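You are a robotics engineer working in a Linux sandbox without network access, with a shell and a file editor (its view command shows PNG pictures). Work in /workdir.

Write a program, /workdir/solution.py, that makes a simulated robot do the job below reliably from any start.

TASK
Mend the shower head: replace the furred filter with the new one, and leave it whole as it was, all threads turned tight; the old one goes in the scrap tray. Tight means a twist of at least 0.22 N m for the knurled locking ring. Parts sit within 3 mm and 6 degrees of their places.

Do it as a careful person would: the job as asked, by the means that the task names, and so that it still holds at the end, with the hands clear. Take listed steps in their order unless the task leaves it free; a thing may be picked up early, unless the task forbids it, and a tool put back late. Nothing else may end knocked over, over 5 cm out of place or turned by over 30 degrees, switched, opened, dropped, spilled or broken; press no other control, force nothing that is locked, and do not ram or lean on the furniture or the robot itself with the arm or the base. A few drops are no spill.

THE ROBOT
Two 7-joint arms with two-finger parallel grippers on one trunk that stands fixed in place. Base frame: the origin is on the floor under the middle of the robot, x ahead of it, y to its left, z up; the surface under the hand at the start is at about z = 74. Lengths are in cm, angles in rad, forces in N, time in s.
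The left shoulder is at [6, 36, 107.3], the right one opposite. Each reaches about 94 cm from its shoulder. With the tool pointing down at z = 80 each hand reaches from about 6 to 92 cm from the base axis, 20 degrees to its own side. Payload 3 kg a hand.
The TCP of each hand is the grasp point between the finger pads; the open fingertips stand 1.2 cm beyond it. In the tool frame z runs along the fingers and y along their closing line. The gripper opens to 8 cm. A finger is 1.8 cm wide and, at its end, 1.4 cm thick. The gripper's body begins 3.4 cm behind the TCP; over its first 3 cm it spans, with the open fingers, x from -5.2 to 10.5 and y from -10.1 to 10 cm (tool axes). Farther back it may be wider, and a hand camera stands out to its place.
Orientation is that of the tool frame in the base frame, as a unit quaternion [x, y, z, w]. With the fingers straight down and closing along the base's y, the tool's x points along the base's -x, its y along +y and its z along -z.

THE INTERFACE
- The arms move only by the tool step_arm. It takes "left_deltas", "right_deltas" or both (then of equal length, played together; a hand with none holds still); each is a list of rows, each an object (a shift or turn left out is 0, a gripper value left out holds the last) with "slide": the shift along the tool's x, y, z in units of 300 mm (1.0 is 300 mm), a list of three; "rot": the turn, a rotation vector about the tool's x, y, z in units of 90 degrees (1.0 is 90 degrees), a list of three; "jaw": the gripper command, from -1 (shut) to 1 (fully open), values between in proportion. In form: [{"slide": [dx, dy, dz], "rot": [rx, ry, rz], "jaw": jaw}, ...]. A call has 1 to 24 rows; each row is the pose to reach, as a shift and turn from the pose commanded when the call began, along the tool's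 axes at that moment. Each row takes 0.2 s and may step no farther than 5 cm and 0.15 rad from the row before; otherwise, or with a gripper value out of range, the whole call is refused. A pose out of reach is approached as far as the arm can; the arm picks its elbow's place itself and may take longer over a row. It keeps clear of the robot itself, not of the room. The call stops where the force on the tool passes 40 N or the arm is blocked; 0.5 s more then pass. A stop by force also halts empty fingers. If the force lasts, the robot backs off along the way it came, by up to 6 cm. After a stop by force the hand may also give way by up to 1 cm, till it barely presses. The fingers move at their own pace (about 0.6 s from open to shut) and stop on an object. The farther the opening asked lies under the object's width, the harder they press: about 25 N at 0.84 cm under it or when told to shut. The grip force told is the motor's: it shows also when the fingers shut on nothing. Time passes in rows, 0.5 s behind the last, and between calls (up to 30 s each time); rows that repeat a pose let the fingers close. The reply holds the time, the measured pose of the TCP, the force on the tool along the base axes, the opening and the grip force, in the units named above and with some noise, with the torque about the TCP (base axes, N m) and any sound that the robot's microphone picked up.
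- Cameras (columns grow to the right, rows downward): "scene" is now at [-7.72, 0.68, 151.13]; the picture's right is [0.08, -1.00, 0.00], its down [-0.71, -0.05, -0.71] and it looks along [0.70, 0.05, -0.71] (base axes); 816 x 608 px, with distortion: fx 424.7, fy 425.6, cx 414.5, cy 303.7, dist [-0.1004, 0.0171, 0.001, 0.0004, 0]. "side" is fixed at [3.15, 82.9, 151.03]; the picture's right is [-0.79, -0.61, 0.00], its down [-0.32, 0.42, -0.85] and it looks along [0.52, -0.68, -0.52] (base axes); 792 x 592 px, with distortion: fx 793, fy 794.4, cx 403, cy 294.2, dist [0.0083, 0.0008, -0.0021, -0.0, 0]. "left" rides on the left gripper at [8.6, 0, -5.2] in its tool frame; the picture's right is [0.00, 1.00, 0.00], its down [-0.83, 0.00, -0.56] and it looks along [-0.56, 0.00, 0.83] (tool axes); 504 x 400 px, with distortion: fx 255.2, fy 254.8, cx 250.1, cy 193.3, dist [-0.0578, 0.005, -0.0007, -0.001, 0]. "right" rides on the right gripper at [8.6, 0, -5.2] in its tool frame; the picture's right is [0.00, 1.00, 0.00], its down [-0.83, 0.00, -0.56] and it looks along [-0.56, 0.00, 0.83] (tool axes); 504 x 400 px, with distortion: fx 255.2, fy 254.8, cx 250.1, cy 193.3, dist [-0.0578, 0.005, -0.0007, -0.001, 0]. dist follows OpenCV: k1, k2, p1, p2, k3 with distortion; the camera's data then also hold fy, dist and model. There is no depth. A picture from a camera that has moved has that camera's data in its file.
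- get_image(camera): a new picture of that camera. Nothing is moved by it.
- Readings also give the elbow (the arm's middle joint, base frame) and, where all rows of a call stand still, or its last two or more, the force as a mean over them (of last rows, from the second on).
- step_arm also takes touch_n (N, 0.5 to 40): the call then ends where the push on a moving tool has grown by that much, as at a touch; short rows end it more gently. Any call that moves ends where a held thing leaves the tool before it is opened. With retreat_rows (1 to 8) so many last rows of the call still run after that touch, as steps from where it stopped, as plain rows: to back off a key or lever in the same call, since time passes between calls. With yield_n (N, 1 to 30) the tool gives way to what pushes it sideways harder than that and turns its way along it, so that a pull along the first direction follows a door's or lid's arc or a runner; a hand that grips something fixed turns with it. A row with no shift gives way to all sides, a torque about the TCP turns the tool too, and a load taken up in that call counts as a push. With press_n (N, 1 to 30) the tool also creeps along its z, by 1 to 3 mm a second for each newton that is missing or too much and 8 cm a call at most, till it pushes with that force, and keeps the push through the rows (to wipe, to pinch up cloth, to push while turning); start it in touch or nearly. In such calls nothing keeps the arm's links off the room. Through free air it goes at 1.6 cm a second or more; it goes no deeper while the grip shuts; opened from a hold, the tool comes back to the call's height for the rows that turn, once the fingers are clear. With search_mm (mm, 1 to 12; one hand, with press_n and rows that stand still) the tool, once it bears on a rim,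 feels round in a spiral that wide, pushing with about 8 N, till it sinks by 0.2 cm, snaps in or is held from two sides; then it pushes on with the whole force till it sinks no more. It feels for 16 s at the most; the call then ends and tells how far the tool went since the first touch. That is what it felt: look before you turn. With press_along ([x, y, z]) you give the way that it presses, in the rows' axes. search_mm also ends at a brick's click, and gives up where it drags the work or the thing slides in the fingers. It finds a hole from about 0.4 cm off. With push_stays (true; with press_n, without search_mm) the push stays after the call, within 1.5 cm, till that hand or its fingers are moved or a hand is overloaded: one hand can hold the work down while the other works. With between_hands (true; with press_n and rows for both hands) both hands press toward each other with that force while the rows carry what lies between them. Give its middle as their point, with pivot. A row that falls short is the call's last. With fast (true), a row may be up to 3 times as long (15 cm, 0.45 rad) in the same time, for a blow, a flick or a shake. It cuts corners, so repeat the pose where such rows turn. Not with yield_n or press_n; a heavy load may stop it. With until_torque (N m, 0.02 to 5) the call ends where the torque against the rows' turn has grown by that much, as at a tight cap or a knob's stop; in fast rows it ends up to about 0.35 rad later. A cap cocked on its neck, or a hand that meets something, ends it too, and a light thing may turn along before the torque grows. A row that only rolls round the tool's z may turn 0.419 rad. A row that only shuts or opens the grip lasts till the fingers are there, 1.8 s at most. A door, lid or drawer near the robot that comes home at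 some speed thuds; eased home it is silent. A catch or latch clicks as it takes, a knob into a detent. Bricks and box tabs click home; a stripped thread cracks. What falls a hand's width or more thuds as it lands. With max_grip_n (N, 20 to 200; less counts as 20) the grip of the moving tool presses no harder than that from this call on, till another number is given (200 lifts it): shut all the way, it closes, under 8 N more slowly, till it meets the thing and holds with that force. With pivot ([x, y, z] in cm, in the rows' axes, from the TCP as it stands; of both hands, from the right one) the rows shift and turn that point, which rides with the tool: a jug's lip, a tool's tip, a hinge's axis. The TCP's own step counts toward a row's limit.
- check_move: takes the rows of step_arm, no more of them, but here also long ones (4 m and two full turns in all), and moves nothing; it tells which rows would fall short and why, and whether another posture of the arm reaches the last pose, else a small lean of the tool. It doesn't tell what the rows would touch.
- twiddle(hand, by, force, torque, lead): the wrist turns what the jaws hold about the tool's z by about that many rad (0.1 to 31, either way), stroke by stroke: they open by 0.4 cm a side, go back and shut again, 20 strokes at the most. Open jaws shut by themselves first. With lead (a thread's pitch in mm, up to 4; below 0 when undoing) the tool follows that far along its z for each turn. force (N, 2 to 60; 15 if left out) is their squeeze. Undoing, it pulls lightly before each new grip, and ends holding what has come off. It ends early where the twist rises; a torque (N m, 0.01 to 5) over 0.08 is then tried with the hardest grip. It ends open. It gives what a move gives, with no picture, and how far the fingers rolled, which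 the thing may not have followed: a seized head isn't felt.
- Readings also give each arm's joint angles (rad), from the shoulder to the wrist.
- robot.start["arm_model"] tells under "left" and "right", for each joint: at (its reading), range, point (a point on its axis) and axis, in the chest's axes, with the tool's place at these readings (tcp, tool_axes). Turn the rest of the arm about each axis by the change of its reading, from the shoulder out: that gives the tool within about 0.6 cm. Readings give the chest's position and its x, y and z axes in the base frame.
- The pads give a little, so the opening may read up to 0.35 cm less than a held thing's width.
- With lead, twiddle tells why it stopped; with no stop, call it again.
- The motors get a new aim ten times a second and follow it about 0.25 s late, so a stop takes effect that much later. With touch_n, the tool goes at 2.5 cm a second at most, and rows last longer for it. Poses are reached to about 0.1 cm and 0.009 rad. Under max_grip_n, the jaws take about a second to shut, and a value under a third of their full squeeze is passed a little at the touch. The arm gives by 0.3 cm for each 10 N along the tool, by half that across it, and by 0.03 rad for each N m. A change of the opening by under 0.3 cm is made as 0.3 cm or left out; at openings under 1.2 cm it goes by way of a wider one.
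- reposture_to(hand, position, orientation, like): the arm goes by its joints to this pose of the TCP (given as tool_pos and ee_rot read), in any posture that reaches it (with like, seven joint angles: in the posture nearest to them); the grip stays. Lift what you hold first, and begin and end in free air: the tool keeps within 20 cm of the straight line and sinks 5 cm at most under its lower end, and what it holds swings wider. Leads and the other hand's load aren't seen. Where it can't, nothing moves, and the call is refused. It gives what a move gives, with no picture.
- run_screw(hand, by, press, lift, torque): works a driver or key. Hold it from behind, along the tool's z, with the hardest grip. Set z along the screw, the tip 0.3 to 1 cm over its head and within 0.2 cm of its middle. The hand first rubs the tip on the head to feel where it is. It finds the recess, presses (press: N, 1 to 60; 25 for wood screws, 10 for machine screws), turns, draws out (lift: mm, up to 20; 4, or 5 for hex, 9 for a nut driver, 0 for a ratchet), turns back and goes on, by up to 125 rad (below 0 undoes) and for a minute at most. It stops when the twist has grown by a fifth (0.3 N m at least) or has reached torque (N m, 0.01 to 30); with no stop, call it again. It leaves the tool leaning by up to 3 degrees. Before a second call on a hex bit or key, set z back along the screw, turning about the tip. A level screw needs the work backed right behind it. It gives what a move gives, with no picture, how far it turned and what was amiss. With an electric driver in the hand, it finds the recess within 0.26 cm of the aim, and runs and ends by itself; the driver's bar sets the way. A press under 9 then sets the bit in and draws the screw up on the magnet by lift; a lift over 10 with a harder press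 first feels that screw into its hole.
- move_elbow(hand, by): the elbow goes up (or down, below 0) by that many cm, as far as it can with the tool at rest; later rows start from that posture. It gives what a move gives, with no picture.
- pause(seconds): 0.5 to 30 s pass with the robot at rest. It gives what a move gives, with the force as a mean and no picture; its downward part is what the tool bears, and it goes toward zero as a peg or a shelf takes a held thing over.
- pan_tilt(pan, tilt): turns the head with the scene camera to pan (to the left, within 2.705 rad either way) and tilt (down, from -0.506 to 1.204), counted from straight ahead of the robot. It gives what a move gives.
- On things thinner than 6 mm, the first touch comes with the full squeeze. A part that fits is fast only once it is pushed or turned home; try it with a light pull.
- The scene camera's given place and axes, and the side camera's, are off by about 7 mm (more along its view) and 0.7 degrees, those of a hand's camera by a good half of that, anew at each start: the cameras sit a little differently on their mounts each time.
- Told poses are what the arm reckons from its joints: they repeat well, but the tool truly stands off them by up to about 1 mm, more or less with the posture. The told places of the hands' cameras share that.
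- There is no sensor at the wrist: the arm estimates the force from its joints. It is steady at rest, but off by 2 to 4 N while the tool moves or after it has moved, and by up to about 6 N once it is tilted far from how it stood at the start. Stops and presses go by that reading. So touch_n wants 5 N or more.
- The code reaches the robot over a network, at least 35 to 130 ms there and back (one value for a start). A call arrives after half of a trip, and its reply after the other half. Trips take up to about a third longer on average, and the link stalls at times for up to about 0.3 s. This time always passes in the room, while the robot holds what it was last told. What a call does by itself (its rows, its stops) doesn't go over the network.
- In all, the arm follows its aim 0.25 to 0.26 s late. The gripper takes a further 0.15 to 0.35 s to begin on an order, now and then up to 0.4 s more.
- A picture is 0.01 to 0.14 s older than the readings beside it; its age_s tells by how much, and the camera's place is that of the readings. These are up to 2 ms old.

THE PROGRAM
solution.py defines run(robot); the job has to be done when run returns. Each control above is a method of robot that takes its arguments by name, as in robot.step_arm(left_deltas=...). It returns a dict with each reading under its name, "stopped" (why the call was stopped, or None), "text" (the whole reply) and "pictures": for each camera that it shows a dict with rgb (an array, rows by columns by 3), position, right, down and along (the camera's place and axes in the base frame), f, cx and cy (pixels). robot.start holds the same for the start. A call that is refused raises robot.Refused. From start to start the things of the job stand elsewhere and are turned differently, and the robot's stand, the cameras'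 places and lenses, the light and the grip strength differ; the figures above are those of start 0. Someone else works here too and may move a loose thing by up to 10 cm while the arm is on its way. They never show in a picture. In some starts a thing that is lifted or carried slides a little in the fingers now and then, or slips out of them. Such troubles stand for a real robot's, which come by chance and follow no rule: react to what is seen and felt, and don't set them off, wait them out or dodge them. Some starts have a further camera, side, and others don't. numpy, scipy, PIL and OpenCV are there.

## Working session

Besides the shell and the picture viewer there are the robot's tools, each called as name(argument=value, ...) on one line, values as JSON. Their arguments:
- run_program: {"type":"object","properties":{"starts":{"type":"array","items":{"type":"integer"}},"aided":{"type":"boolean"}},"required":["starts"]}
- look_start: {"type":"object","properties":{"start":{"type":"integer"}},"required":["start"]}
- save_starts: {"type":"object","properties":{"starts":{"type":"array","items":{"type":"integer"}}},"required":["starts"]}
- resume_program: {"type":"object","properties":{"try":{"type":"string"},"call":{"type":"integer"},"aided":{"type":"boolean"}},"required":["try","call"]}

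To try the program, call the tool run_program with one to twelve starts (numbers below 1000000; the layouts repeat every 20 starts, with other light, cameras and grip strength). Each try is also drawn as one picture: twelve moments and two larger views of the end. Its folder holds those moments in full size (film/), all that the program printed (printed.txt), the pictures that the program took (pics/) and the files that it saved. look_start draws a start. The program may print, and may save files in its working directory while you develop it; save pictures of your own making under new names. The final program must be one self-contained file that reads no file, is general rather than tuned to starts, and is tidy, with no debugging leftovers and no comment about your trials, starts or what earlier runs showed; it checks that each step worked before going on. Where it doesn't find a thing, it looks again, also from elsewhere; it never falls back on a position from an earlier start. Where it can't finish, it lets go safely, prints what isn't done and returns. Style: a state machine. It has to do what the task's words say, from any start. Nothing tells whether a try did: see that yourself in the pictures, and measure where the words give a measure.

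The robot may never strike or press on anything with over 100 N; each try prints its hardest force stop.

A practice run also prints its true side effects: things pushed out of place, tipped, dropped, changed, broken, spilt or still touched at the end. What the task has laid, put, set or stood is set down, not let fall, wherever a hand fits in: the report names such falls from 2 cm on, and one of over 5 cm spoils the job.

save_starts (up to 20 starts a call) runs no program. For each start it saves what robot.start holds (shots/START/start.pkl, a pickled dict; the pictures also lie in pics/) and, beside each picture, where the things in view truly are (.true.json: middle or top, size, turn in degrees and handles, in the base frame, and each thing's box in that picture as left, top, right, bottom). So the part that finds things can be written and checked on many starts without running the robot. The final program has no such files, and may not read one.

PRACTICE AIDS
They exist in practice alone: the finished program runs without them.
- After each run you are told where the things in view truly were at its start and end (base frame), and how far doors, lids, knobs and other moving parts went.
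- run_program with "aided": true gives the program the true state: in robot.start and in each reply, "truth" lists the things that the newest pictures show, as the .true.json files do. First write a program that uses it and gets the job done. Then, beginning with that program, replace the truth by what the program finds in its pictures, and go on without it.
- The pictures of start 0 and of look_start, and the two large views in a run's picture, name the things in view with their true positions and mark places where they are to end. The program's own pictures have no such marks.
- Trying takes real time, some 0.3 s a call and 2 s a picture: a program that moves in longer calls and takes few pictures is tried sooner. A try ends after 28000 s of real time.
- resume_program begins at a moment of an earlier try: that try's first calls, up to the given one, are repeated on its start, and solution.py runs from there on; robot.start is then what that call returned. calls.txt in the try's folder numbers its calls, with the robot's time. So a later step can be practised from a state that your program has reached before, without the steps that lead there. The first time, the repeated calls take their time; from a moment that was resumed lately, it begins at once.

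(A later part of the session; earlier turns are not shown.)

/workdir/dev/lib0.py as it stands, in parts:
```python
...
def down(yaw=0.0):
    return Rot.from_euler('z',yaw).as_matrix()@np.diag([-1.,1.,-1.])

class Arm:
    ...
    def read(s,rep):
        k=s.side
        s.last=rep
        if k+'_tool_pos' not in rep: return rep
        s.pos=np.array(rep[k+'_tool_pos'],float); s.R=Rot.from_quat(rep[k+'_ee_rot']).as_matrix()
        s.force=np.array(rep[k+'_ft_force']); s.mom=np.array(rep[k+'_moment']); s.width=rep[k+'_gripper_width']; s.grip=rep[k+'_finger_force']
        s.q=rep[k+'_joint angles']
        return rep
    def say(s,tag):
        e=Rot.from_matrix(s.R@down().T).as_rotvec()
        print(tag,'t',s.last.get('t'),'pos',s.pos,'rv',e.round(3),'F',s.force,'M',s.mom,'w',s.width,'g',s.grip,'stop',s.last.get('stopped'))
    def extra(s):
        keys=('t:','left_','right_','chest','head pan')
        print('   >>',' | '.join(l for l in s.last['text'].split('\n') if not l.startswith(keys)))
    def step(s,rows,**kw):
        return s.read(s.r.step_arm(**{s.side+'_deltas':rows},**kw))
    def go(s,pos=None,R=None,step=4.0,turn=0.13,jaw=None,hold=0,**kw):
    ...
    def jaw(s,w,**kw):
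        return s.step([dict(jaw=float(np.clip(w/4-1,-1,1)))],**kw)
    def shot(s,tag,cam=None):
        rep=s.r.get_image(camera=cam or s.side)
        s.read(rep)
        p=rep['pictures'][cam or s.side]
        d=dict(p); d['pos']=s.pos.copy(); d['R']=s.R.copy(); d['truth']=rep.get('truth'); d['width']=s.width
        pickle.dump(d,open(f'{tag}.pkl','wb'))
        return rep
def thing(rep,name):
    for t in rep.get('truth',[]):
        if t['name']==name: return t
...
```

View /workdir/dev/a.png

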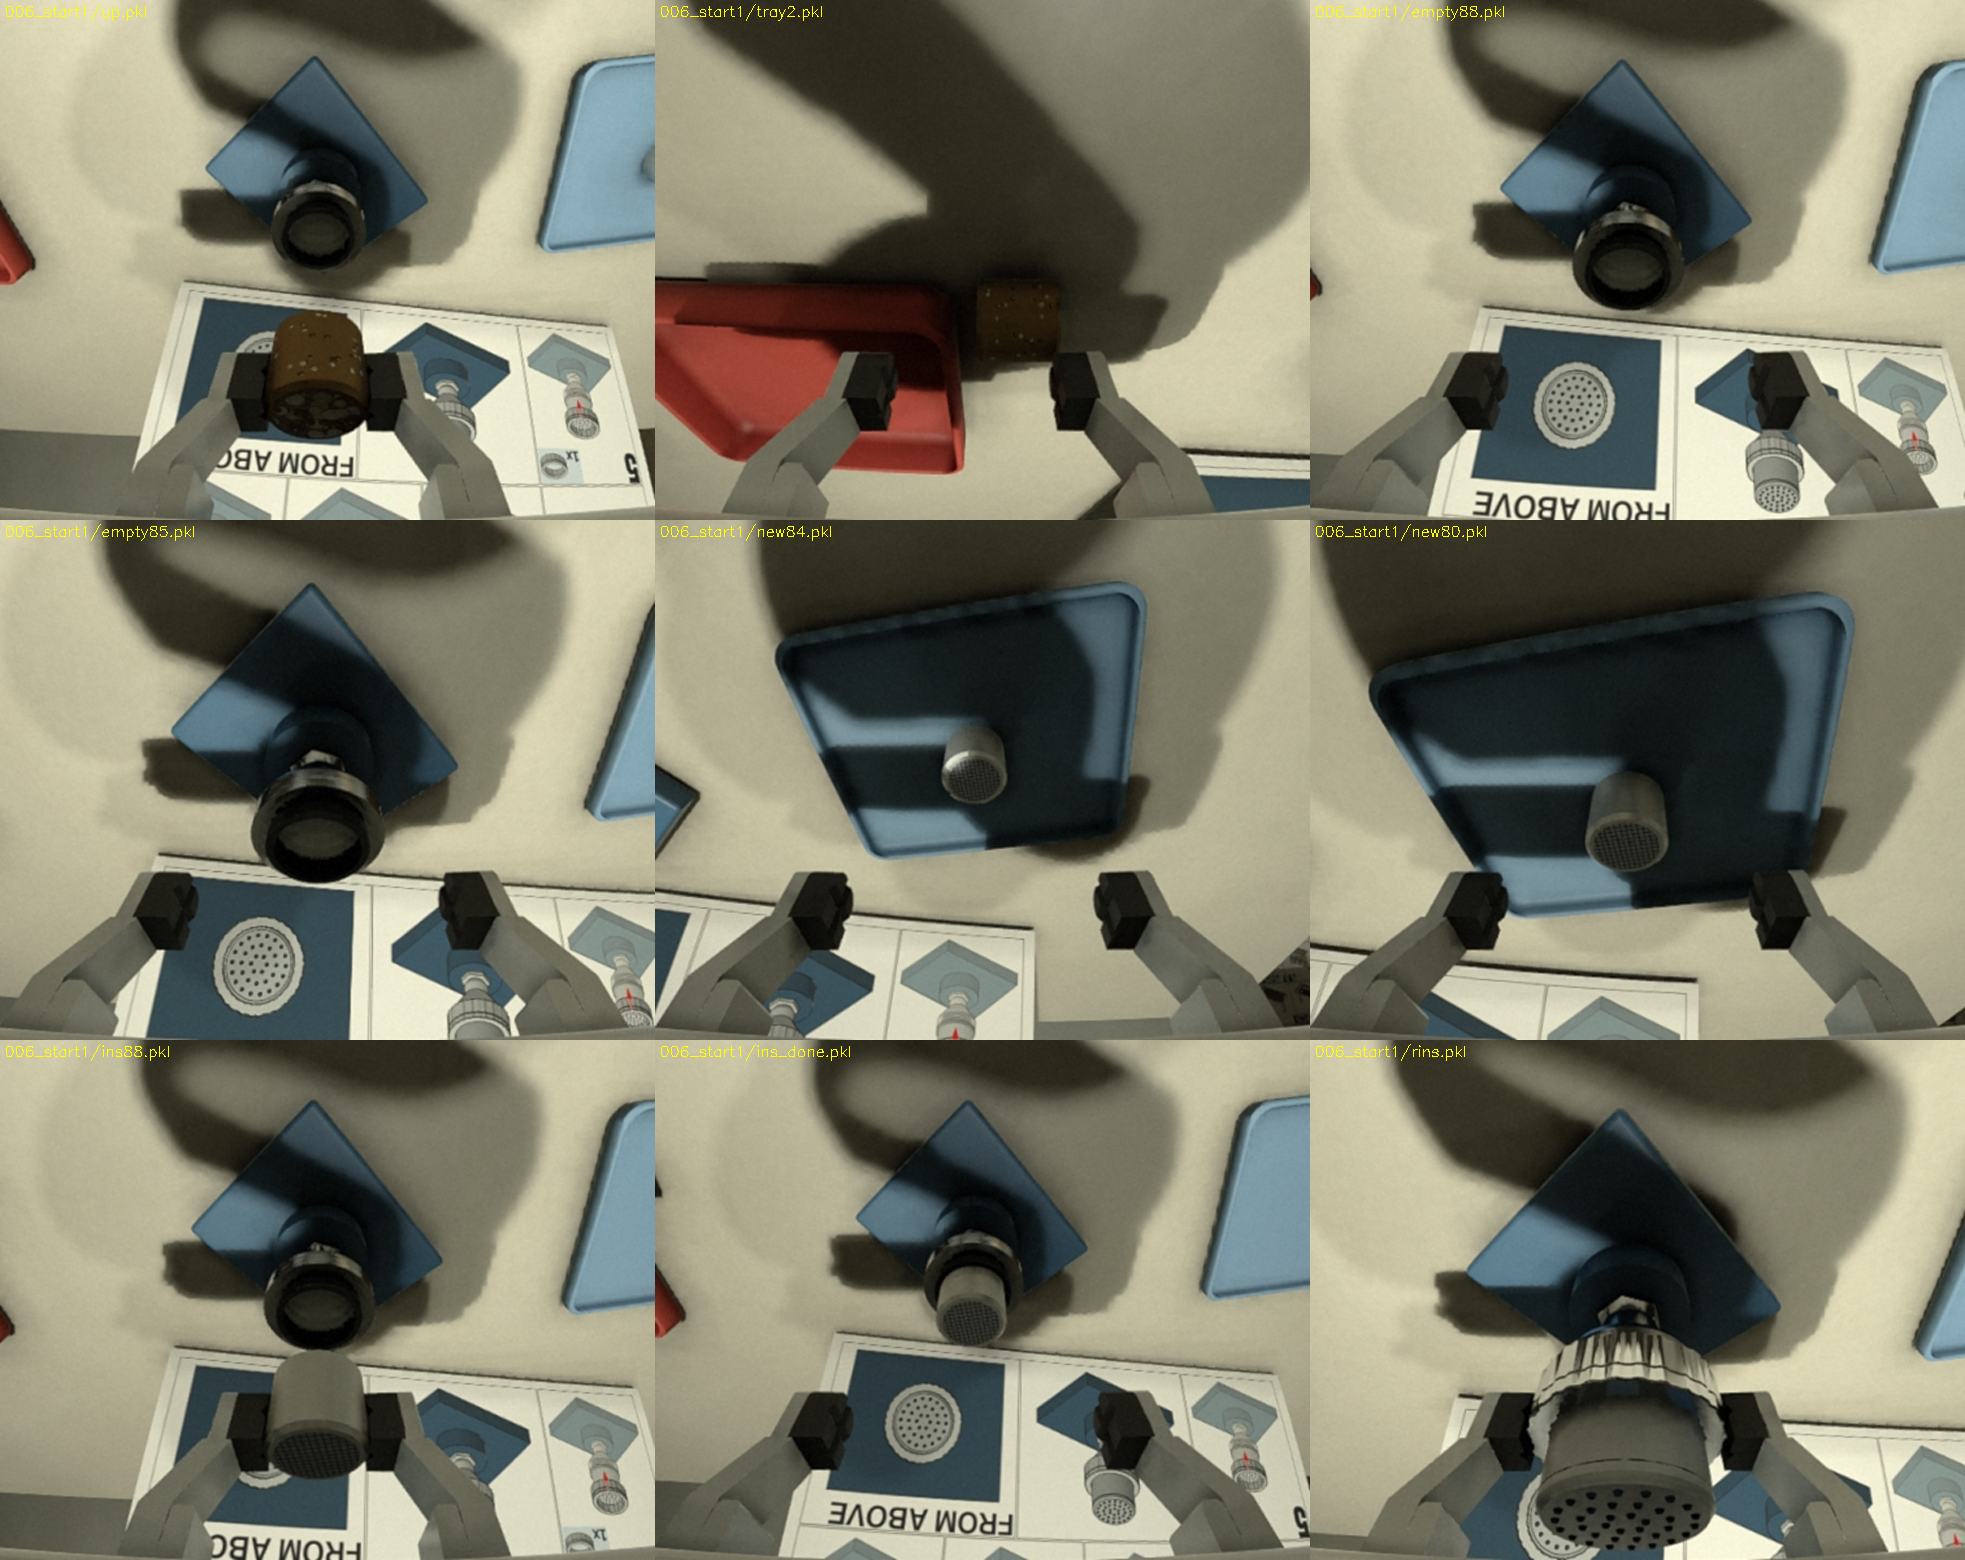

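```bash
cd /workdir; cat > dev/x6.py <<'E'
def tr(rep):
    r=thing(rep,'knurled locking ring'); b=thing(rep,'shower head body'); h=thing(rep,'shower head holder')
    return f"ring {r['centre']} y{r['yaw']} t{r['tilt']} body y{b['yaw']} t{b['tilt']} z{b['centre'][2]} holder {h['centre'][:2]} y{h['yaw']}"
def run(robot):
    L=Arm(robot,'left')
    c=np.array([68.78,3.98])
    L.jaw(7.2)
    z=83.0
    done=False
    for s in range(12):
        yaw=1.2
        L.go([c[0],c[1],z],down(yaw),turn=0.14); L.go([c[0],c[1],z],down(yaw))
        L.jaw(0,max_grip_n=40); L.say('grip')
        n=3 if s<6 else 8
        for k in range(n):
            d=2.4/n
            rows=[dict(rot=[0,0,d*(i+1)/8/(np.pi/2)]) for i in range(8)]
            L.step(rows,press_n=4,until_torque=0.45); 
            stop=L.last['stopped']
            print(s,k,L.pos,round(np.arctan2(-L.R[1,0],-L.R[0,0]),3),L.force,L.mom,stop)
            if k==n-1 or stop or s==0: print('     ',tr(L.shot(f't{s}_{k}')))
            if stop: done=True; break
        z=max(L.pos[2],82.5)
        if done: break
        L.jaw(7.2)
    L.extra()
    L.read(robot.pause(seconds=1)); L.say('pause')
    L.jaw(7.2); L.say('open'); print('     ',tr(L.shot('end')))
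E
cat dev/lib0.py dev/x6.py > solution.py
```

```text
(no output)
```

resume_program(try="006_start1", call=266, aided=true)

```text
start 1: the program ran to its end; ended at 497 s after 79 calls; force stops 0; side effects: none; picture: runs/007_start1/film.png
truly, at the start (base frame, cm): shower head holder middle [68.8, 4.0, 75.8], turned -139.0 degrees; shower head body middle [68.8, 4.0, 79.2], turned -139.0 degrees; new filter middle [66.8, 28.7, 75.8], turned -82.0 degrees; spray face middle [68.8, 4.0, 83.7], turned -139.0 degrees; knurled locking ring middle [68.8, 4.0, 81.9], turned -139.0 degrees; scrap tray top [70.7, -28.5, 74.4], turned -89.0 degrees; scrap tray middle [70.7, -28.5, 75.2], turned -89.0 degrees; spares tray middle [66.8, 28.7, 74.6], turned -82.0 degrees
truly, at the end (base frame, cm): shower head holder middle [68.8, 4.0, 75.8], turned -139.0 degrees; shower head body middle [68.8, 4.0, 79.2], turned -142.0 degrees; new filter middle [68.8, 4.0, 83.4], turned -88.0 degrees; spray face middle [68.8, 3.9, 83.7], turned -141.0 degrees; knurled locking ring middle [68.8, 4.0, 81.9], turned -67.0 degrees; furred filter middle [64.1, -18.8, 75.5], turned -180.0 degrees; scrap tray top [70.7, -28.5, 74.4], turned -89.0 degrees; shower head leaflet middle [90.7, 11.3, 87.3], turned -98.0 degrees; spares tray middle [66.8, 28.7, 74.6], turned -82.0 degrees; scrap tray middle [70.7, -28.5, 75.2], turned -89.0 degrees; guest towel middle [69.4, -53.5, 76.4], its own corners [[57.7, -49.5, 74.7], [59.3, -59.9, 74.7], [80.0, -59.9, 76.5], [81.9, -47.6, 78.9]], 26% lying open; laundry tub middle [69.5, -53.7, 77.2], turned -90.0 degrees
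68.8, 4.0] y-139.0
grip t 434.3 pos [68.78  4.03 82.55] rv [0.004 0.    1.201] F [-0.6  1.1 -1. ] M [-0.25 -0.04 -0.28] w 5.72 g 36.8 stop None
5 0 [68.83  3.99 82.51] 0.401 [-1.8  1.   2.5] [-0.18 -0.13 -0.08] None
5 1 [68.8   3.93 82.48] -0.401 [-0.7 -0.9  2.8] [-0.15 -0.13 -0.12] None
5 2 [68.75  3.87 82.44] -1.198 [-3.6 -2.   4.6] [-0.13  0.   -0.06] None
      ring [68.8, 4.0, 82.1] y-163.0 t0 body y-142.0 t0 z79.2 holder [68.8, 4.0] y-139.0
grip t 450.1 pos [68.81  4.1  82.43] rv [ 0.    -0.002  1.195] F [-0.2  1.   0. ] M [-0.26 -0.44 -0.26] w 5.67 g 36.7 stop None
6 0 [68.83  4.07 82.42] 0.898 [-0.8  3.1  4.9] [-0.44 -0.27 -0.03] None
6 1 [68.85  4.02 82.41] 0.603 [1.3 0.6 2.9] [-0.21 -0.27 -0.06] None
6 2 [68.85  4.02 82.4 ] 0.299 [ 1.7 -1.5  1.4] [-0.34 -0.34 -0.08] None
6 3 [68.84  3.96 82.39] -0.004 [ 1.5 -1.2  3.5] [-0.23 -0.47 -0.12] None
6 4 [68.79  3.92 82.38] -0.301 [ 2.7 -0.9  2.2] [-0.39 -0.24  0.01] None
6 5 [68.77  3.86 82.37] -0.597 [ 0.3 -1.8  2.6] [-0.49 -0.01 -0.04] None
6 6 [68.75  3.85 82.36] -0.896 [-0.5 -3.7  2.9] [-0.58 -0.2   0.05] None
6 7 [68.72  3.85 82.34] -1.201 [-1.9 -1.2  3.9] [-0.42 -0.2  -0.22] None
      ring [68.7, 4.0, 82.0] y60.0 t0 body y-141.0 t0 z79.2 holder [68.8, 4.0] y-139.0
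grip t 476.4 pos [68.79  3.95 82.49] rv [-0.004 -0.002  1.201] F [-0.9  1.9 -1.2] M [-0.23 -0.12 -0.06] w 5.67 g 36.5 stop None
7 0 [68.77  3.95 82.48] 0.902 [-4.   1.6  3.5] [-0.09 -0.32 -0.17] None
7 1 [68.75  3.94 82.46] 0.603 [-0.9  0.   4. ] [-0.27 -0.18 -0.14] None
7 2 [68.76  3.95 82.45] 0.301 [-1.   0.4  4.3] [-0.5   0.12 -0.1 ] None
7 3 [68.76  3.92 82.44] -0.0 [-2.4 -0.2  3.1] [-0.38 -0.12 -0.13] None
7 4 [68.77  3.89 82.44] -0.297 [-4.3  0.   4.8] [-0.38 -0.16 -0.22] None
7 5 [68.75  3.87 82.43] -0.597 [-3.8 -0.9  2.1] [-0.36 -0.06 -0.28] None
7 6 [68.68  3.89 82.38] -0.902 [-4.8  1.2  3.3] [-0.15  0.1  -0.15] None
7 7 [68.69  3.94 82.36] -1.009 [-1.7 -0.3  1.5] [-0.2  -0.13  0.  ] stopped in row 4 (left hand): the torque grew by the amount asked; the commanded pose is now the measured one
      ring [68.8, 3.9, 81.9] y-67.0 t0 body y-142.0 t0 z79.2 holder [68.8, 4.0] y-139.0
   >> taken
pause t 495.3 pos [68.69  3.93 82.37] rv [-0.01   0.002 -1.009] F [-1.2  0.9  1.2] M [-0.14 -0.15  0.01] w 5.66 g 37.0 stop None
open t 496.5 pos [68.69  3.93 82.37] rv [-0.01   0.002 -1.009] F [-1.1 -0.3  1. ] M [-0.13 -0.18 -0.05] w 7.16 g 0.1 stop None
      ring [68.8, 4.0, 81.9] y-67.0 t0 body y-142.0 t0 z79.2 holder [68.8, 4.0] y-139.0
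```

```bash
cd /workdir; cat runs/007_start1/printed.txt | cut -c1-250
```

```text
grip t 357.6 pos [68.78  4.05 83.03] rv [-0.004 -0.006  1.195] F [-0.7  0.1  0.5] M [-0.12 -0.21 -0.09] w 5.67 g 36.5 stop None
0 0 [68.81  3.97 82.99] 0.392 [-1.9  1.8  5.3] [-0.21 -0.04 -0.13] None
      ring [68.8, 3.9, 82.5] y-106.0 t0 body y-140.0 t0 z79.2 holder [68.8, 4.0] y-139.0
0 1 [68.76  3.9  82.97] -0.407 [-1.6 -0.9  4.4] [-0.15 -0.15 -0.07] None
      ring [68.7, 3.9, 82.5] y-152.0 t0 body y-141.0 t0 z79.2 holder [68.8, 4.0] y-139.0
0 2 [68.7   3.93 82.93] -1.208 [-3.6 -0.2  4.9] [-0.25  0.13 -0.03] None
      ring [68.7, 4.0, 82.4] y162.0 t0 body y-141.0 t0 z79.2 holder [68.8, 4.0] y-139.0
grip t 372.8 pos [68.77  4.05 82.91] rv [0.    0.    1.198] F [ 1.3 -0.1 -1.3] M [-0.08 -0.01 -0.25] w 5.72 g 37.3 stop None
1 0 [68.81  3.99 82.88] 0.401 [-2.1  1.8  4.3] [-0.33  0.03 -0.19] None
1 1 [68.79  3.94 82.86] -0.397 [-1.4 -0.6  3.7] [-0.23 -0.07 -0.08] None
1 2 [68.76  3.88 82.83] -1.197 [-4.  -0.8  2.5] [-0.32 -0.2  -0.08] None
      ring [68.8, 3.9, 82.4] y25.0 t0 body y-142.0 t0 z79.2 holder [68.8, 4.0] y-139.0
grip t 387.7 pos [68.79  4.   82.75] rv [ 0.002 -0.006  1.191] F [-0.8 -0.4 -0.1] M [ 0.01 -0.26 -0.09] w 5.58 g 37.2 stop None
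2 0 [68.8   3.94 82.72] 0.392 [-2.9 -0.9  3.2] [-0.29 -0.21 -0.17] None
2 1 [68.75  3.87 82.69] -0.409 [-1.8 -1.6  4.8] [-0.36 -0.07 -0.04] None
2 2 [68.69  3.88 82.65] -1.208 [-4.4 -1.   3.8] [-0.52 -0.15 -0.13] None
      ring [68.7, 4.0, 82.3] y-113.0 t0 body y-142.0 t0 z79.2 holder [68.8, 4.0] y-139.0
grip t 402.7 pos [68.76  4.01 82.74] rv [ 0.004 -0.004  1.191] F [-1.2  1.  -0.4] M [-0.17 -0.24 -0.21] w 5.73 g 37.3 stop None
3 0 [68.77  3.98 82.71] 0.399 [-3.1  1.7  3.4] [-0.04 -0.2  -0.14] None
3 1 [68.74  3.93 82.68] -0.399 [-1.  -1.   3.7] [-0.54 -0.06 -0.06] None
3 2 [68.72  3.91 82.65] -1.204 [-3.2 -0.4  4.7] [-0.3   0.11 -0.22] None
      ring [68.8, 3.9, 82.2] y110.0 t0 body y-142.0 t0 z79.2 holder [68.8, 4.0] y-139.0
grip t 418.2 pos [68.82  3.95 82.67] rv [0.    0.    1.201] F [-1.2  1.4 -1.6] M [-0.31 -0.31 -0.29] w 5.6 g 36.5 stop None
4 0 [68.82  3.96 82.63] 0.401 [-1.7 -1.2  2.3] [-0.13 -0.21 -0.04] None
4 1 [68.78  3.88 82.58] -0.401 [-1.7 -0.1  2.6] [-0.23  0.04 -0.01] None
4 2 [68.73  3.89 82.56] -1.205 [-2.9  0.3  3.3] [-0.51  0.    0.  ] None
      ring [68.8, 3.9, 82.1] y-26.0 t1 body y-141.0 t1 z79.2 holder [68.8, 4.0] y-139.0
grip t 434.3 pos [68.78  4.03 82.55] rv [0.004 0.    1.201] F [-0.6  1.1 -1. ] M [-0.25 -0.04 -0.28] w 5.72 g 36.8 stop None
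5 0 [68.83  3.99 82.51] 0.401 [-1.8  1.   2.5] [-0.18 -0.13 -0.08] None
5 1 [68.8   3.93 82.48] -0.401 [-0.7 -0.9  2.8] [-0.15 -0.13 -0.12] None
5 2 [68.75  3.87 82.44] -1.198 [-3.6 -2.   4.6] [-0.13  0.   -0.06] None
      ring [68.8, 4.0, 82.1] y-163.0 t0 body y-142.0 t0 z79.2 holder [68.8, 4.0] y-139.0
grip t 450.1 pos [68.81  4.1  82.43] rv [ 0.    -0.002  1.195] F [-0.2  1.   0. ] M [-0.26 -0.44 -0.26] w 5.67 g 36.7 stop None
6 0 [68.83  4.07 82.42] 0.898 [-0.8  3.1  4.9] [-0.44 -0.27 -0.03] None
6 1 [68.85  4.02 82.41] 0.603 [1.3 0.6 2.9] [-0.21 -0.27 -0.06] None
6 2 [68.85  4.02 82.4 ] 0.299 [ 1.7 -1.5  1.4] [-0.34 -0.34 -0.08] None
6 3 [68.84  3.96 82.39] -0.004 [ 1.5 -1.2  3.5] [-0.23 -0.47 -0.12] None
6 4 [68.79  3.92 82.38] -0.301 [ 2.7 -0.9  2.2] [-0.39 -0.24  0.01] None
6 5 [68.77  3.86 82.37] -0.597 [ 0.3 -1.8  2.6] [-0.49 -0.01 -0.04] None
6 6 [68.75  3.85 82.36] -0.896 [-0.5 -3.7  2.9] [-0.58 -0.2   0.05] None
6 7 [68.72  3.85 82.34] -1.201 [-1.9 -1.2  3.9] [-0.42 -0.2  -0.22] None
      ring [68.7, 4.0, 82.0] y60.0 t0 body y-141.0 t0 z79.2 holder [68.8, 4.0] y-139.0
grip t 476.4 pos [68.79  3.95 82.49] rv [-0.004 -0.002  1.201] F [-0.9  1.9 -1.2] M [-0.23 -0.12 -0.06] w 5.67 g 36.5 stop None
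7 0 [68.77  3.95 82.48] 0.902 [-4.   1.6  3.5] [-0.09 -0.32 -0.17] None
7 1 [68.75  3.94 82.46] 0.603 [-0.9  0.   4. ] [-0.27 -0.18 -0.14] None
7 2 [68.76  3.95 82.45] 0.301 [-1.   0.4  4.3] [-0.5   0.12 -0.1 ] None
7 3 [68.76  3.92 82.44] -0.0 [-2.4 -0.2  3.1] [-0.38 -0.12 -0.13] None
7 4 [68.77  3.89 82.44] -0.297 [-4.3  0.   4.8] [-0.38 -0.16 -0.22] None
7 5 [68.75  3.87 82.43] -0.597 [-3.8 -0.9  2.1] [-0.36 -0.06 -0.28] None
7 6 [68.68  3.89 82.38] -0.902 [-4.8  1.2  3.3] [-0.15  0.1  -0.15] None
7 7 [68.69  3.94 82.36] -1.009 [-1.7 -0.3  1.5] [-0.2  -0.13  0.  ] stopped in row 4 (left hand): the torque grew by the amount asked; the commanded pose is now the measured one
      ring [68.8, 3.9, 81.9] y-67.0 t0 body y-142.0 t0 z79.2 holder [68.8, 4.0] y-139.0
   >> taken
pause t 495.3 pos [68.69  3.93 82.37] rv [-0.01   0.002 -1.009] F [-1.2  0.9  1.2] M [-0.14 -0.15  0.01] w 5.66 g 37.0 stop None
open t 496.5 pos [68.69  3.93 82.37] rv [-0.01   0.002 -1.009] F [-1.1 -0.3  1. ] M [-0.13 -0.18 -0.05] w 7.16 g 0.1 stop None
      ring [68.8, 4.0, 81.9] y-67.0 t0 body y-142.0 t0 z79.2 holder [68.8, 4.0] y-139.0
```

```bash
cd /workdir; tail -6 runs/007_start1/calls.txt; cat > dev/x7.py <<'E'
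def tr(rep):
    r=thing(rep,'knurled locking ring'); b=thing(rep,'shower head body'); h=thing(rep,'shower head holder')
    return f"ring {r['centre']} y{r['yaw']} t{r['tilt']} body y{b['yaw']} t{b['tilt']} z{b['centre'][2]} holder {h['centre'][:2]} y{h['yaw']}"
def run(robot):
    L=Arm(robot,'left')
    c=np.array([68.78,3.98]); z=82.4
    L.go([c[0],c[1],z],down(0.3),turn=0.14); L.go([c[0],c[1],z],down(0.3))
    L.jaw(0,max_grip_n=60); L.say('grip')
    def tw(d):
        L.step([dict(rot=[0,0,d/(np.pi/2)])]*4)
        print(round(np.arctan2(-L.R[1,0],-L.R[0,0]),3),L.pos,L.force,L.mom,L.width,L.grip,L.last['stopped'],tr(L.last))
    for k in range(10): tw(-0.015)
    print(tr(L.shot('a')))
    for k in range(30): tw(0.015)
    print(tr(L.shot('b')))
    for k in range(30): tw(-0.015)
    print(tr(L.shot('c')))
E
cat dev/lib0.py dev/x7.py > solution.py
```

```text
340 491.9 s step_arm
341 493.5 s step_arm
342 493.7 s get_image
343 495.3 s pause
344 496.5 s step_arm
345 496.6 s get_image
```

resume_program(try="007_start1", call=345, aided=true)

```text
start 1: the program ran to its end; ended at 601 s after 76 calls; force stops 0; side effects: shower ring is still touched; picture: runs/008_start1/film.png
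truly, at the start (base frame, cm): shower head holder middle [68.8, 4.0, 75.8], turned -139.0 degrees; shower head body middle [68.8, 4.0, 79.2], turned -139.0 degrees; new filter middle [66.8, 28.7, 75.8], turned -82.0 degrees; spray face middle [68.8, 4.0, 83.7], turned -139.0 degrees; knurled locking ring middle [68.8, 4.0, 81.9], turned -139.0 degrees; scrap tray top [70.7, -28.5, 74.4], turned -89.0 degrees; scrap tray middle [70.7, -28.5, 75.2], turned -89.0 degrees; spares tray middle [66.8, 28.7, 74.6], turned -82.0 degrees
truly, at the end (base frame, cm): shower head holder middle [68.7, 4.0, 75.8], turned -140.0 degrees; shower head body middle [68.7, 3.9, 79.2], turned -136.0 degrees; spray face middle [68.8, 3.9, 83.7], turned -135.0 degrees; knurled locking ring middle [68.7, 3.9, 81.9], turned -50.0 degrees; furred filter middle [64.1, -18.8, 75.5], turned -180.0 degrees; scrap tray top [70.7, -28.5, 74.4], turned -89.0 degrees; shower head leaflet middle [90.7, 11.3, 87.3], turned -98.0 degrees; spares tray middle [66.8, 28.7, 74.6], turned -82.0 degrees; scrap tray middle [70.7, -28.5, 75.2], turned -89.0 degrees; guest towel middle [69.4, -53.5, 76.4], its own corners [[57.7, -49.5, 74.7], [59.3, -59.9, 74.7], [80.0, -59.9, 76.5], [81.9, -47.6, 78.9]], 26% lying open; laundry tub middle [69.5, -53.7, 77.2], turned -90.0 degrees
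.2 holder [68.7, 4.0] y-140.0
0.214 [68.8   4.   82.39] [ 0.5  1.1 -1.2] [-0.32 -0.19 -0.86] 5.56 32.1 None ring [68.7, 4.0, 81.9] y-63.0 t0 body y-135.0 t0 z79.2 holder [68.7, 4.0] y-140.0
0.233 [68.8   4.01 82.39] [ 0.1  0.8 -0.4] [-0.33 -0.21 -0.74] 5.56 32.0 None ring [68.7, 4.0, 81.9] y-62.0 t0 body y-135.0 t0 z79.2 holder [68.7, 4.0] y-140.0
0.251 [68.8   4.01 82.39] [0.2 0.5 0.1] [-0.31 -0.21 -0.77] 5.56 31.7 None ring [68.7, 4.0, 81.9] y-61.0 t0 body y-135.0 t0 z79.2 holder [68.7, 4.0] y-140.0
0.267 [68.8   4.01 82.39] [-0.1 -0.1  0.6] [-0.22 -0.24 -0.63] 5.56 32.2 None ring [68.7, 4.0, 81.9] y-60.0 t0 body y-136.0 t0 z79.2 holder [68.7, 4.0] y-140.0
0.289 [68.8   4.01 82.39] [-0.5  0.   0.1] [-0.12 -0.25 -0.39] 5.56 31.7 None ring [68.7, 4.0, 81.9] y-59.0 t0 body y-136.0 t0 z79.2 holder [68.7, 4.0] y-140.0
0.309 [68.8   4.01 82.39] [-1.7  1.9 -0.6] [-0.29 -0.41 -0.35] 5.56 32.3 None ring [68.7, 4.0, 81.9] y-57.0 t0 body y-136.0 t0 z79.2 holder [68.7, 4.0] y-140.0
0.323 [68.8   4.01 82.4 ] [-2.5  3.   0.1] [-0.19 -0.35 -0.25] 5.56 31.3 None ring [68.7, 4.0, 81.9] y-56.0 t0 body y-136.0 t0 z79.2 holder [68.7, 4.0] y-140.0
0.338 [68.8   4.01 82.4 ] [-1.9  1.3 -0.5] [-0.24 -0.42 -0.22] 5.56 31.8 None ring [68.7, 4.0, 81.9] y-56.0 t0 body y-136.0 t0 z79.2 holder [68.7, 4.0] y-140.0
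0.352 [68.8   4.01 82.4 ] [-2.   2.  -0.1] [-0.07 -0.37 -0.27] 5.56 32.4 None ring [68.7, 3.9, 81.9] y-55.0 t0 body y-136.0 t0 z79.2 holder [68.7, 4.0] y-140.0
0.372 [68.8  4.  82.4] [-1.   2.9 -1. ] [-0.15 -0.24 -0.19] 5.56 31.4 None ring [68.7, 3.9, 81.9] y-54.0 t0 body y-136.0 t0 z79.2 holder [68.7, 4.0] y-140.0
0.389 [68.8   4.01 82.4 ] [-1.1  1.4 -0.5] [-0.29 -0.33 -0.09] 5.56 31.5 None ring [68.7, 3.9, 81.9] y-53.0 t0 body y-136.0 t0 z79.2 holder [68.7, 4.0] y-140.0
0.401 [68.8  4.  82.4] [-1.2  3.5 -0.2] [-0.18 -0.36 -0.11] 5.56 32.3 None ring [68.7, 3.9, 81.9] y-52.0 t0 body y-136.0 t0 z79.2 holder [68.7, 4.0] y-140.0
0.417 [68.8  4.  82.4] [-0.7  1.6 -0.6] [-0.17 -0.42 -0.14] 5.56 32.1 None ring [68.7, 3.9, 81.9] y-51.0 t0 body y-136.0 t0 z79.2 holder [68.7, 4.0] y-140.0
0.431 [68.8   3.99 82.41] [-0.1  2.4 -0.6] [ 0.01 -0.32 -0.03] 5.56 32.0 None ring [68.7, 3.9, 81.9] y-50.0 t0 body y-136.0 t0 z79.2 holder [68.7, 4.0] y-140.0
0.443 [68.8   4.   82.41] [ 0.5  0.1 -1.2] [-0.11 -0.34 -0.05] 5.56 31.9 None ring [68.7, 3.9, 81.9] y-50.0 t0 body y-136.0 t0 z79.2 holder [68.7, 4.0] y-140.0
ring [68.7, 3.9, 81.9] y-50.0 t0 body y-136.0 t0 z79.2 holder [68.7, 4.0] y-140.0
```

```bash
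cd /workdir; cat runs/008_start1/printed.txt | cut -c1-250 | sed 's/ring \[[^]]*\]//; s/holder \[[^]]*\]//'
```

```text
grip t 501.8 pos [68.78  3.99 82.4 ] rv [0.004 0.    0.295] F [-1.3  0.9 -0.6] M [-0.3  -0.39 -0.07] w 5.7 g 37.4 stop None
0.309 [68.78  3.98 82.39] [-1.3  0.3 -0.3] [-0.22 -0.43 -0.08] 5.7 36.4 None  y-66.0 t0 body y-141.0 t0 z79.2  y-139.0
0.325 [68.78  3.98 82.39] [-1.6  0.2 -0.2] [-0.21 -0.49 -0.02] 5.7 37.4 None  y-65.0 t0 body y-140.0 t0 z79.2  y-139.0
0.342 [68.79  3.99 82.39] [-0.4  1.2  0.2] [-0.23 -0.42 -0.05] 5.7 37.2 None  y-64.0 t0 body y-139.0 t0 z79.2  y-139.0
0.356 [68.79  3.99 82.39] [-0.8  0.7  0.6] [-0.16 -0.29 -0.08] 5.7 37.1 None  y-63.0 t0 body y-138.0 t0 z79.2  y-139.0
0.37 [68.79  3.99 82.39] [-1.2  1.2  0.8] [-0.19 -0.32 -0.05] 5.7 37.4 None  y-62.0 t0 body y-137.0 t0 z79.2  y-139.0
0.384 [68.79  3.99 82.39] [-1.6  0.9 -0.3] [-0.19 -0.38 -0.11] 5.7 37.4 None  y-61.0 t0 body y-136.0 t0 z79.2  y-139.0
0.401 [68.78  4.   82.39] [-2.1  1.4  0. ] [-0.18 -0.43 -0.11] 5.7 37.3 None  y-61.0 t0 body y-136.0 t0 z79.2  y-139.0
0.411 [68.78  4.   82.39] [-2.3  1.7 -0.6] [-0.25 -0.42 -0.19] 5.7 36.9 None  y-60.0 t0 body y-135.0 t0 z79.2  y-139.0
0.421 [68.78  4.   82.39] [-1.8  1.9  0. ] [-0.27 -0.37 -0.42] 5.7 37.2 None  y-59.0 t0 body y-135.0 t0 z79.2  y-139.0
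0.44 [68.78  4.   82.39] [-1.4  0.6 -0.2] [-0.18 -0.37 -0.26] 5.7 37.0 None  y-58.0 t0 body y-135.0 t0 z79.2  y-139.0
 y-58.0 t0 body y-135.0 t0 z79.2  y-139.0
0.431 [68.78  4.   82.39] [-0.4  0.   0.1] [-0.18 -0.29 -0.08] 5.7 36.8 None  y-59.0 t0 body y-135.0 t0 z79.2  y-139.0
0.415 [68.78  4.   82.39] [-1.3  0.8 -0.4] [-0.26 -0.41 -0.15] 5.7 37.5 None  y-60.0 t0 body y-136.0 t0 z79.2  y-139.0
0.401 [68.78  3.99 82.39] [-1.6  0.3  0.1] [-0.23 -0.36 -0.09] 5.7 36.9 None  y-60.0 t0 body y-137.0 t0 z79.2  y-139.0
0.389 [68.77  3.98 82.39] [-2.1  0.2 -0.8] [-0.13 -0.35 -0.06] 5.7 36.7 None  y-61.0 t0 body y-138.0 t0 z79.2  y-139.0
0.374 [68.77  3.98 82.39] [-1.5  0.5 -0.4] [-0.17 -0.32 -0.09] 5.7 37.0 None  y-62.0 t0 body y-139.0 t0 z79.2  y-139.0
0.358 [68.77  3.98 82.39] [-1.6  0.3  1. ] [-0.05 -0.33 -0.12] 5.7 37.0 None  y-63.0 t0 body y-139.0 t0 z79.2  y-139.0
0.344 [68.77  3.98 82.39] [-1.3  0.5  1.3] [-0.07 -0.28 -0.14] 5.7 36.7 None  y-64.0 t0 body y-140.0 t0 z79.2  y-139.0
0.33 [68.78  3.99 82.39] [-1.1  0.9  0.5] [-0.04 -0.29 -0.13] 5.7 37.0 None  y-65.0 t0 body y-141.0 t0 z79.2  y-139.0
0.313 [68.78  3.99 82.39] [-1.4  0.3  0.4] [ 0.02 -0.32 -0.13] 5.7 37.2 None  y-65.0 t0 body y-142.0 t0 z79.2  y-139.0
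0.303 [68.78  3.99 82.39] [-1.7  0.4  0.6] [-0.02 -0.41  0.16] 5.7 37.0 None  y-66.0 t0 body y-142.0 t0 z79.2  y-139.0
0.291 [68.78  3.99 82.39] [-1.  -0.4  0.1] [ 0.06 -0.38  0.2 ] 5.7 36.7 None  y-67.0 t0 body y-142.0 t0 z79.2  y-139.0
0.277 [68.78  3.99 82.39] [-0.2 -0.7 -0.1] [ 0.03 -0.25  0.27] 5.7 36.9 None  y-68.0 t0 body y-142.0 t0 z79.2  y-139.0
0.263 [68.76  3.99 82.39] [-0.4 -0.5  1. ] [ 0.05 -0.18  0.23] 5.69 36.4 None  y-68.0 t0 body y-143.0 t0 z79.2  y-139.0
0.247 [68.75  3.98 82.39] [-0.5 -0.5  0.8] [ 0.04 -0.19  0.34] 5.68 36.0 None  y-68.0 t0 body y-142.0 t0 z79.2  y-139.0
0.231 [68.74  3.98 82.39] [-0.6  0.  -0.1] [-0.01 -0.22  0.21] 5.67 35.5 None  y-68.0 t0 body y-142.0 t0 z79.2  y-139.0
0.212 [68.72  3.98 82.4 ] [-1.1 -0.1 -0.4] [-0.02 -0.23  0.18] 5.65 35.0 None  y-68.0 t0 body y-142.0 t0 z79.2  y-139.0
0.2 [68.77  3.98 82.39] [-2.8  0.1  0.8] [-0.08 -0.12  0.05] 5.64 34.7 None  y-68.0 t0 body y-142.0 t0 z79.2  y-139.0
0.178 [68.8   3.99 82.39] [-0.3  0.  -1. ] [-0.19 -0.21  0.08] 5.62 34.1 None  y-68.0 t0 body y-142.0 t0 z79.2  y-139.0
0.166 [68.79  3.99 82.39] [-0.5  0.4 -1.2] [-0.2  -0.16  0.16] 5.6 34.1 None  y-68.0 t0 body y-142.0 t0 z79.2  y-139.0
0.154 [68.8   3.99 82.39] [-0.6  0.3  0.7] [-0.2  -0.25  0.14] 5.59 33.4 None  y-68.0 t0 body y-142.0 t0 z79.2  y-139.0
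0.138 [68.8   3.99 82.39] [-0.6 -0.2  0.2] [-0.21 -0.19  0.14] 5.57 31.9 None  y-68.0 t0 body y-142.0 t0 z79.2  y-139.0
0.132 [68.8   3.99 82.39] [-1.1 -0.4 -0.1] [-0.19 -0.23  0.28] 5.57 32.0 None  y-68.0 t0 body y-143.0 t0 z79.2  y-139.0
0.118 [68.8   3.99 82.39] [-1.   0.9  0.1] [-0.33 -0.16  0.37] 5.57 32.4 None  y-69.0 t0 body y-143.0 t0 z79.2  y-139.0
0.102 [68.81  3.99 82.39] [-0.2 -1.   0.4] [-0.23 -0.17  0.52] 5.57 32.6 None  y-70.0 t0 body y-143.0 t0 z79.2  y-139.0
0.092 [68.81  3.99 82.39] [-1.   0.1  1. ] [-0.34 -0.2   0.57] 5.57 32.2 None  y-70.0 t0 body y-143.0 t0 z79.2  y-139.0
0.076 [68.82  3.99 82.39] [-0.5  0.9  0.9] [-0.36 -0.11  0.63] 5.57 31.6 None  y-71.0 t0 body y-143.0 t0 z79.2  y-139.0
0.062 [68.83  3.98 82.39] [-1.   0.   0.7] [-0.29 -0.18  0.65] 5.57 33.0 None  y-72.0 t0 body y-143.0 t0 z79.2  y-139.0
0.046 [68.8   3.98 82.39] [-0.1 -0.4  0.9] [-0.2  -0.07  0.52] 5.57 32.0 None  y-73.0 t0 body y-143.0 t0 z79.2  y-139.0
0.034 [68.81  3.98 82.39] [-0.7  0.3  0.2] [-0.25 -0.12  0.65] 5.56 31.8 None  y-73.0 t0 body y-144.0 t0 z79.2  y-139.0
0.02 [68.8   3.98 82.39] [-0.5 -0.5  1.5] [-0.18 -0.11  0.72] 5.56 32.1 None  y-74.0 t0 body y-144.0 t0 z79.2  y-140.0
 y-74.0 t0 body y-144.0 t0 z79.2  y-140.0
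0.024 [68.8   3.98 82.39] [-0.1  0.   1.5] [-0.2  -0.1   0.42] 5.56 32.3 None  y-74.0 t0 body y-144.0 t0 z79.2  y-140.0
0.032 [68.8   3.98 82.39] [-0.1  0.   1.6] [-0.19 -0.11  0.15] 5.56 32.2 None  y-73.0 t0 body y-143.0 t0 z79.2  y-140.0
0.038 [68.8   3.98 82.39] [-0.5  0.7  1.8] [-0.25 -0.09 -0.06] 5.56 32.3 None  y-73.0 t0 body y-143.0 t0 z79.2  y-140.0
0.054 [68.8   3.98 82.39] [-1.1  0.3  0.4] [-0.18 -0.19 -0.11] 5.56 32.1 None  y-72.0 t0 body y-142.0 t0 z79.2  y-140.0
0.068 [68.8   3.98 82.39] [-0.7 -0.1 -0.3] [-0.25 -0.13 -0.14] 5.56 32.1 None  y-71.0 t0 body y-141.0 t0 z79.2  y-140.0
0.084 [68.81  3.99 82.39] [-0.3 -0.1 -0.9] [-0.19 -0.12 -0.15] 5.56 32.2 None  y-70.0 t0 body y-140.0 t0 z79.2  y-140.0
0.098 [68.81  3.99 82.39] [ 0.2  0.2 -0.9] [-0.23 -0.17 -0.18] 5.56 32.2 None  y-69.0 t0 body y-140.0 t0 z79.2  y-140.0
0.114 [68.82  4.   82.39] [ 0.1  1.5 -0.1] [-0.36 -0.08 -0.28] 5.56 32.2 None  y-69.0 t0 body y-139.0 t0 z79.2  y-140.0
0.128 [68.82  4.   82.39] [-0.9  1.6  0.5] [-0.43 -0.16 -0.27] 5.56 32.6 None  y-68.0 t0 body y-138.0 t0 z79.2  y-140.0
0.144 [68.81  4.   82.39] [-0.8  1.5 -0.6] [-0.37 -0.18 -0.39] 5.56 32.0 None  y-67.0 t0 body y-137.0 t0 z79.2  y-140.0
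0.158 [68.81  4.   82.39] [-0.7  2.3 -0.2] [-0.48 -0.18 -0.42] 5.56 31.5 None  y-66.0 t0 body y-136.0 t0 z79.2  y-140.0
0.166 [68.8   4.   82.39] [-0.3  2.2  0. ] [-0.43 -0.17 -0.73] 5.56 31.8 None  y-66.0 t0 body y-136.0 t0 z79.2  y-140.0
0.172 [68.8   4.   82.39] [-0.2  2.6  0. ] [-0.46 -0.17 -1.  ] 5.56 32.7 None  y-65.0 t0 body y-135.0 t0 z79.2  y-140.0
0.188 [68.8   4.   82.39] [-0.6  1.9  0. ] [-0.35 -0.29 -1.04] 5.56 31.8 None  y-64.0 t0 body y-135.0 t0 z79.2  y-140.0
0.2 [68.8   4.   82.39] [-0.2  0.5  0.4] [-0.28 -0.22 -0.98] 5.56 32.1 None  y-64.0 t0 body y-135.0 t0 z79.2  y-140.0
0.214 [68.8   4.   82.39] [ 0.5  1.1 -1.2] [-0.32 -0.19 -0.86] 5.56 32.1 None  y-63.0 t0 body y-135.0 t0 z79.2  y-140.0
0.233 [68.8   4.01 82.39] [ 0.1  0.8 -0.4] [-0.33 -0.21 -0.74] 5.56 32.0 None  y-62.0 t0 body y-135.0 t0 z79.2  y-140.0
0.251 [68.8   4.01 82.39] [0.2 0.5 0.1] [-0.31 -0.21 -0.77] 5.56 31.7 None  y-61.0 t0 body y-135.0 t0 z79.2  y-140.0
0.267 [68.8   4.01 82.39] [-0.1 -0.1  0.6] [-0.22 -0.24 -0.63] 5.56 32.2 None  y-60.0 t0 body y-136.0 t0 z79.2  y-140.0
0.289 [68.8   4.01 82.39] [-0.5  0.   0.1] [-0.12 -0.25 -0.39] 5.56 31.7 None  y-59.0 t0 body y-136.0 t0 z79.2  y-140.0
0.309 [68.8   4.01 82.39] [-1.7  1.9 -0.6] [-0.29 -0.41 -0.35] 5.56 32.3 None  y-57.0 t0 body y-136.0 t0 z79.2  y-140.0
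0.323 [68.8   4.01 82.4 ] [-2.5  3.   0.1] [-0.19 -0.35 -0.25] 5.56 31.3 None  y-56.0 t0 body y-136.0 t0 z79.2  y-140.0
0.338 [68.8   4.01 82.4 ] [-1.9  1.3 -0.5] [-0.24 -0.42 -0.22] 5.56 31.8 None  y-56.0 t0 body y-136.0 t0 z79.2  y-140.0
0.352 [68.8   4.01 82.4 ] [-2.   2.  -0.1] [-0.07 -0.37 -0.27] 5.56 32.4 None  y-55.0 t0 body y-136.0 t0 z79.2  y-140.0
0.372 [68.8  4.  82.4] [-1.   2.9 -1. ] [-0.15 -0.24 -0.19] 5.56 31.4 None  y-54.0 t0 body y-136.0 t0 z79.2  y-140.0
0.389 [68.8   4.01 82.4 ] [-1.1  1.4 -0.5] [-0.29 -0.33 -0.09] 5.56 31.5 None  y-53.0 t0 body y-136.0 t0 z79.2  y-140.0
0.401 [68.8  4.  82.4] [-1.2  3.5 -0.2] [-0.18 -0.36 -0.11] 5.56 32.3 None  y-52.0 t0 body y-136.0 t0 z79.2  y-140.0
0.417 [68.8  4.  82.4] [-0.7  1.6 -0.6] [-0.17 -0.42 -0.14] 5.56 32.1 None  y-51.0 t0 body y-136.0 t0 z79.2  y-140.0
0.431 [68.8   3.99 82.41] [-0.1  2.4 -0.6] [ 0.01 -0.32 -0.03] 5.56 32.0 None  y-50.0 t0 body y-136.0 t0 z79.2  y-140.0
0.443 [68.8   4.   82.41] [ 0.5  0.1 -1.2] [-0.11 -0.34 -0.05] 5.56 31.9 None  y-50.0 t0 body y-136.0 t0 z79.2  y-140.0
 y-50.0 t0 body y-136.0 t0 z79.2  y-140.0
```

```bash
cd /workdir; cat > dev/x8.py <<'E'
def run(robot):
    L=Arm(robot,'left'); Rr=Arm(robot,'right')
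    c=np.array(thing(robot.start,'spray face')['centre'])
    print([ (t['name'],t['centre'],t['yaw']) for t in robot.start['truth'] if 'centre' in t and 'yaw' in t])
    for A in (L,Rr):
        for z in (84,88,95):
            d=A.R.T@(np.array([c[0],c[1],z])-A.pos); rv=Rot.from_matrix(A.R.T@down(0)).as_rotvec()
            rep=robot.check_move(**{A.side+'_deltas':[dict(slide=list(d/30),rot=list(rv/(np.pi/2)))]})
            print(A.side,z,{k:v for k,v in rep.items() if k not in('truth','pictures')})
    Rr.go([45,-42,108],down(0))
    cp=L.pos.copy(); cR=L.R.copy()
    def cmd(p,R,hold=0,step=4):
        nonlocal cp,cR
        p=np.array(p,float)
        d=cR.T@(p-cp); rv=Rot.from_matrix(cR.T@R).as_rotvec()
        n=max(1,int(np.ceil(max(np.linalg.norm(d)/step,np.linalg.norm(rv)/0.13))))
        rows=[dict(slide=list(d*(i+1)/n/30),rot=list(rv*(i+1)/n/(np.pi/2))) for i in range(n)]
        rows+=[rows[-1]]*hold
        L.step(rows); cp=p; cR=R
        print('cmd',p.round(2),'hold',hold,'err',(L.pos-p).round(2),Rot.from_matrix(L.R@R.T).as_rotvec().round(3),L.force,L.last['t'])
    rng=np.random.default_rng(0)
    cmd([c[0]-3,c[1]+3,98],down(0))
    for k in range(6):
        p=np.array([c[0]-2,c[1]+2,92])+rng.uniform(-2,2,3)
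        cmd(p,down(0)); cmd(p,down(0)); cmd(p,down(0),hold=5)
        cmd(p+[0,0,-1],down(0),step=0.3)
        cmd(p+[0.05,0.05,-1],down(0))
    k=0
    for yaw,z in ((0,97),(0,90),(1.2,90),(1.2,95),(-1.2,95),(-1.2,90),(-2.2,90),(0,90)):
        L.go([c[0],c[1],z],down(yaw)); L.say('cal'); L.shot(f'cal{k}'); k+=1
    for rv in ([0,-0.3,0],[0,0.3,0],[0.3,0,0],[-0.3,0,0]):
        R=Rot.from_rotvec(rv).as_matrix()@down(0)
        L.go(np.array([c[0],c[1],85.4])-R[:,2]*6,R); L.say('cal'); L.shot(f'cal{k}'); k+=1
    L.go([c[0],c[1],92],down(0))
    for w in (0,3,5.5): L.jaw(w); L.shot(f'jaw{w}')
E
cat dev/lib0.py dev/x8.py > solution.py
```

```text
(no output)
```

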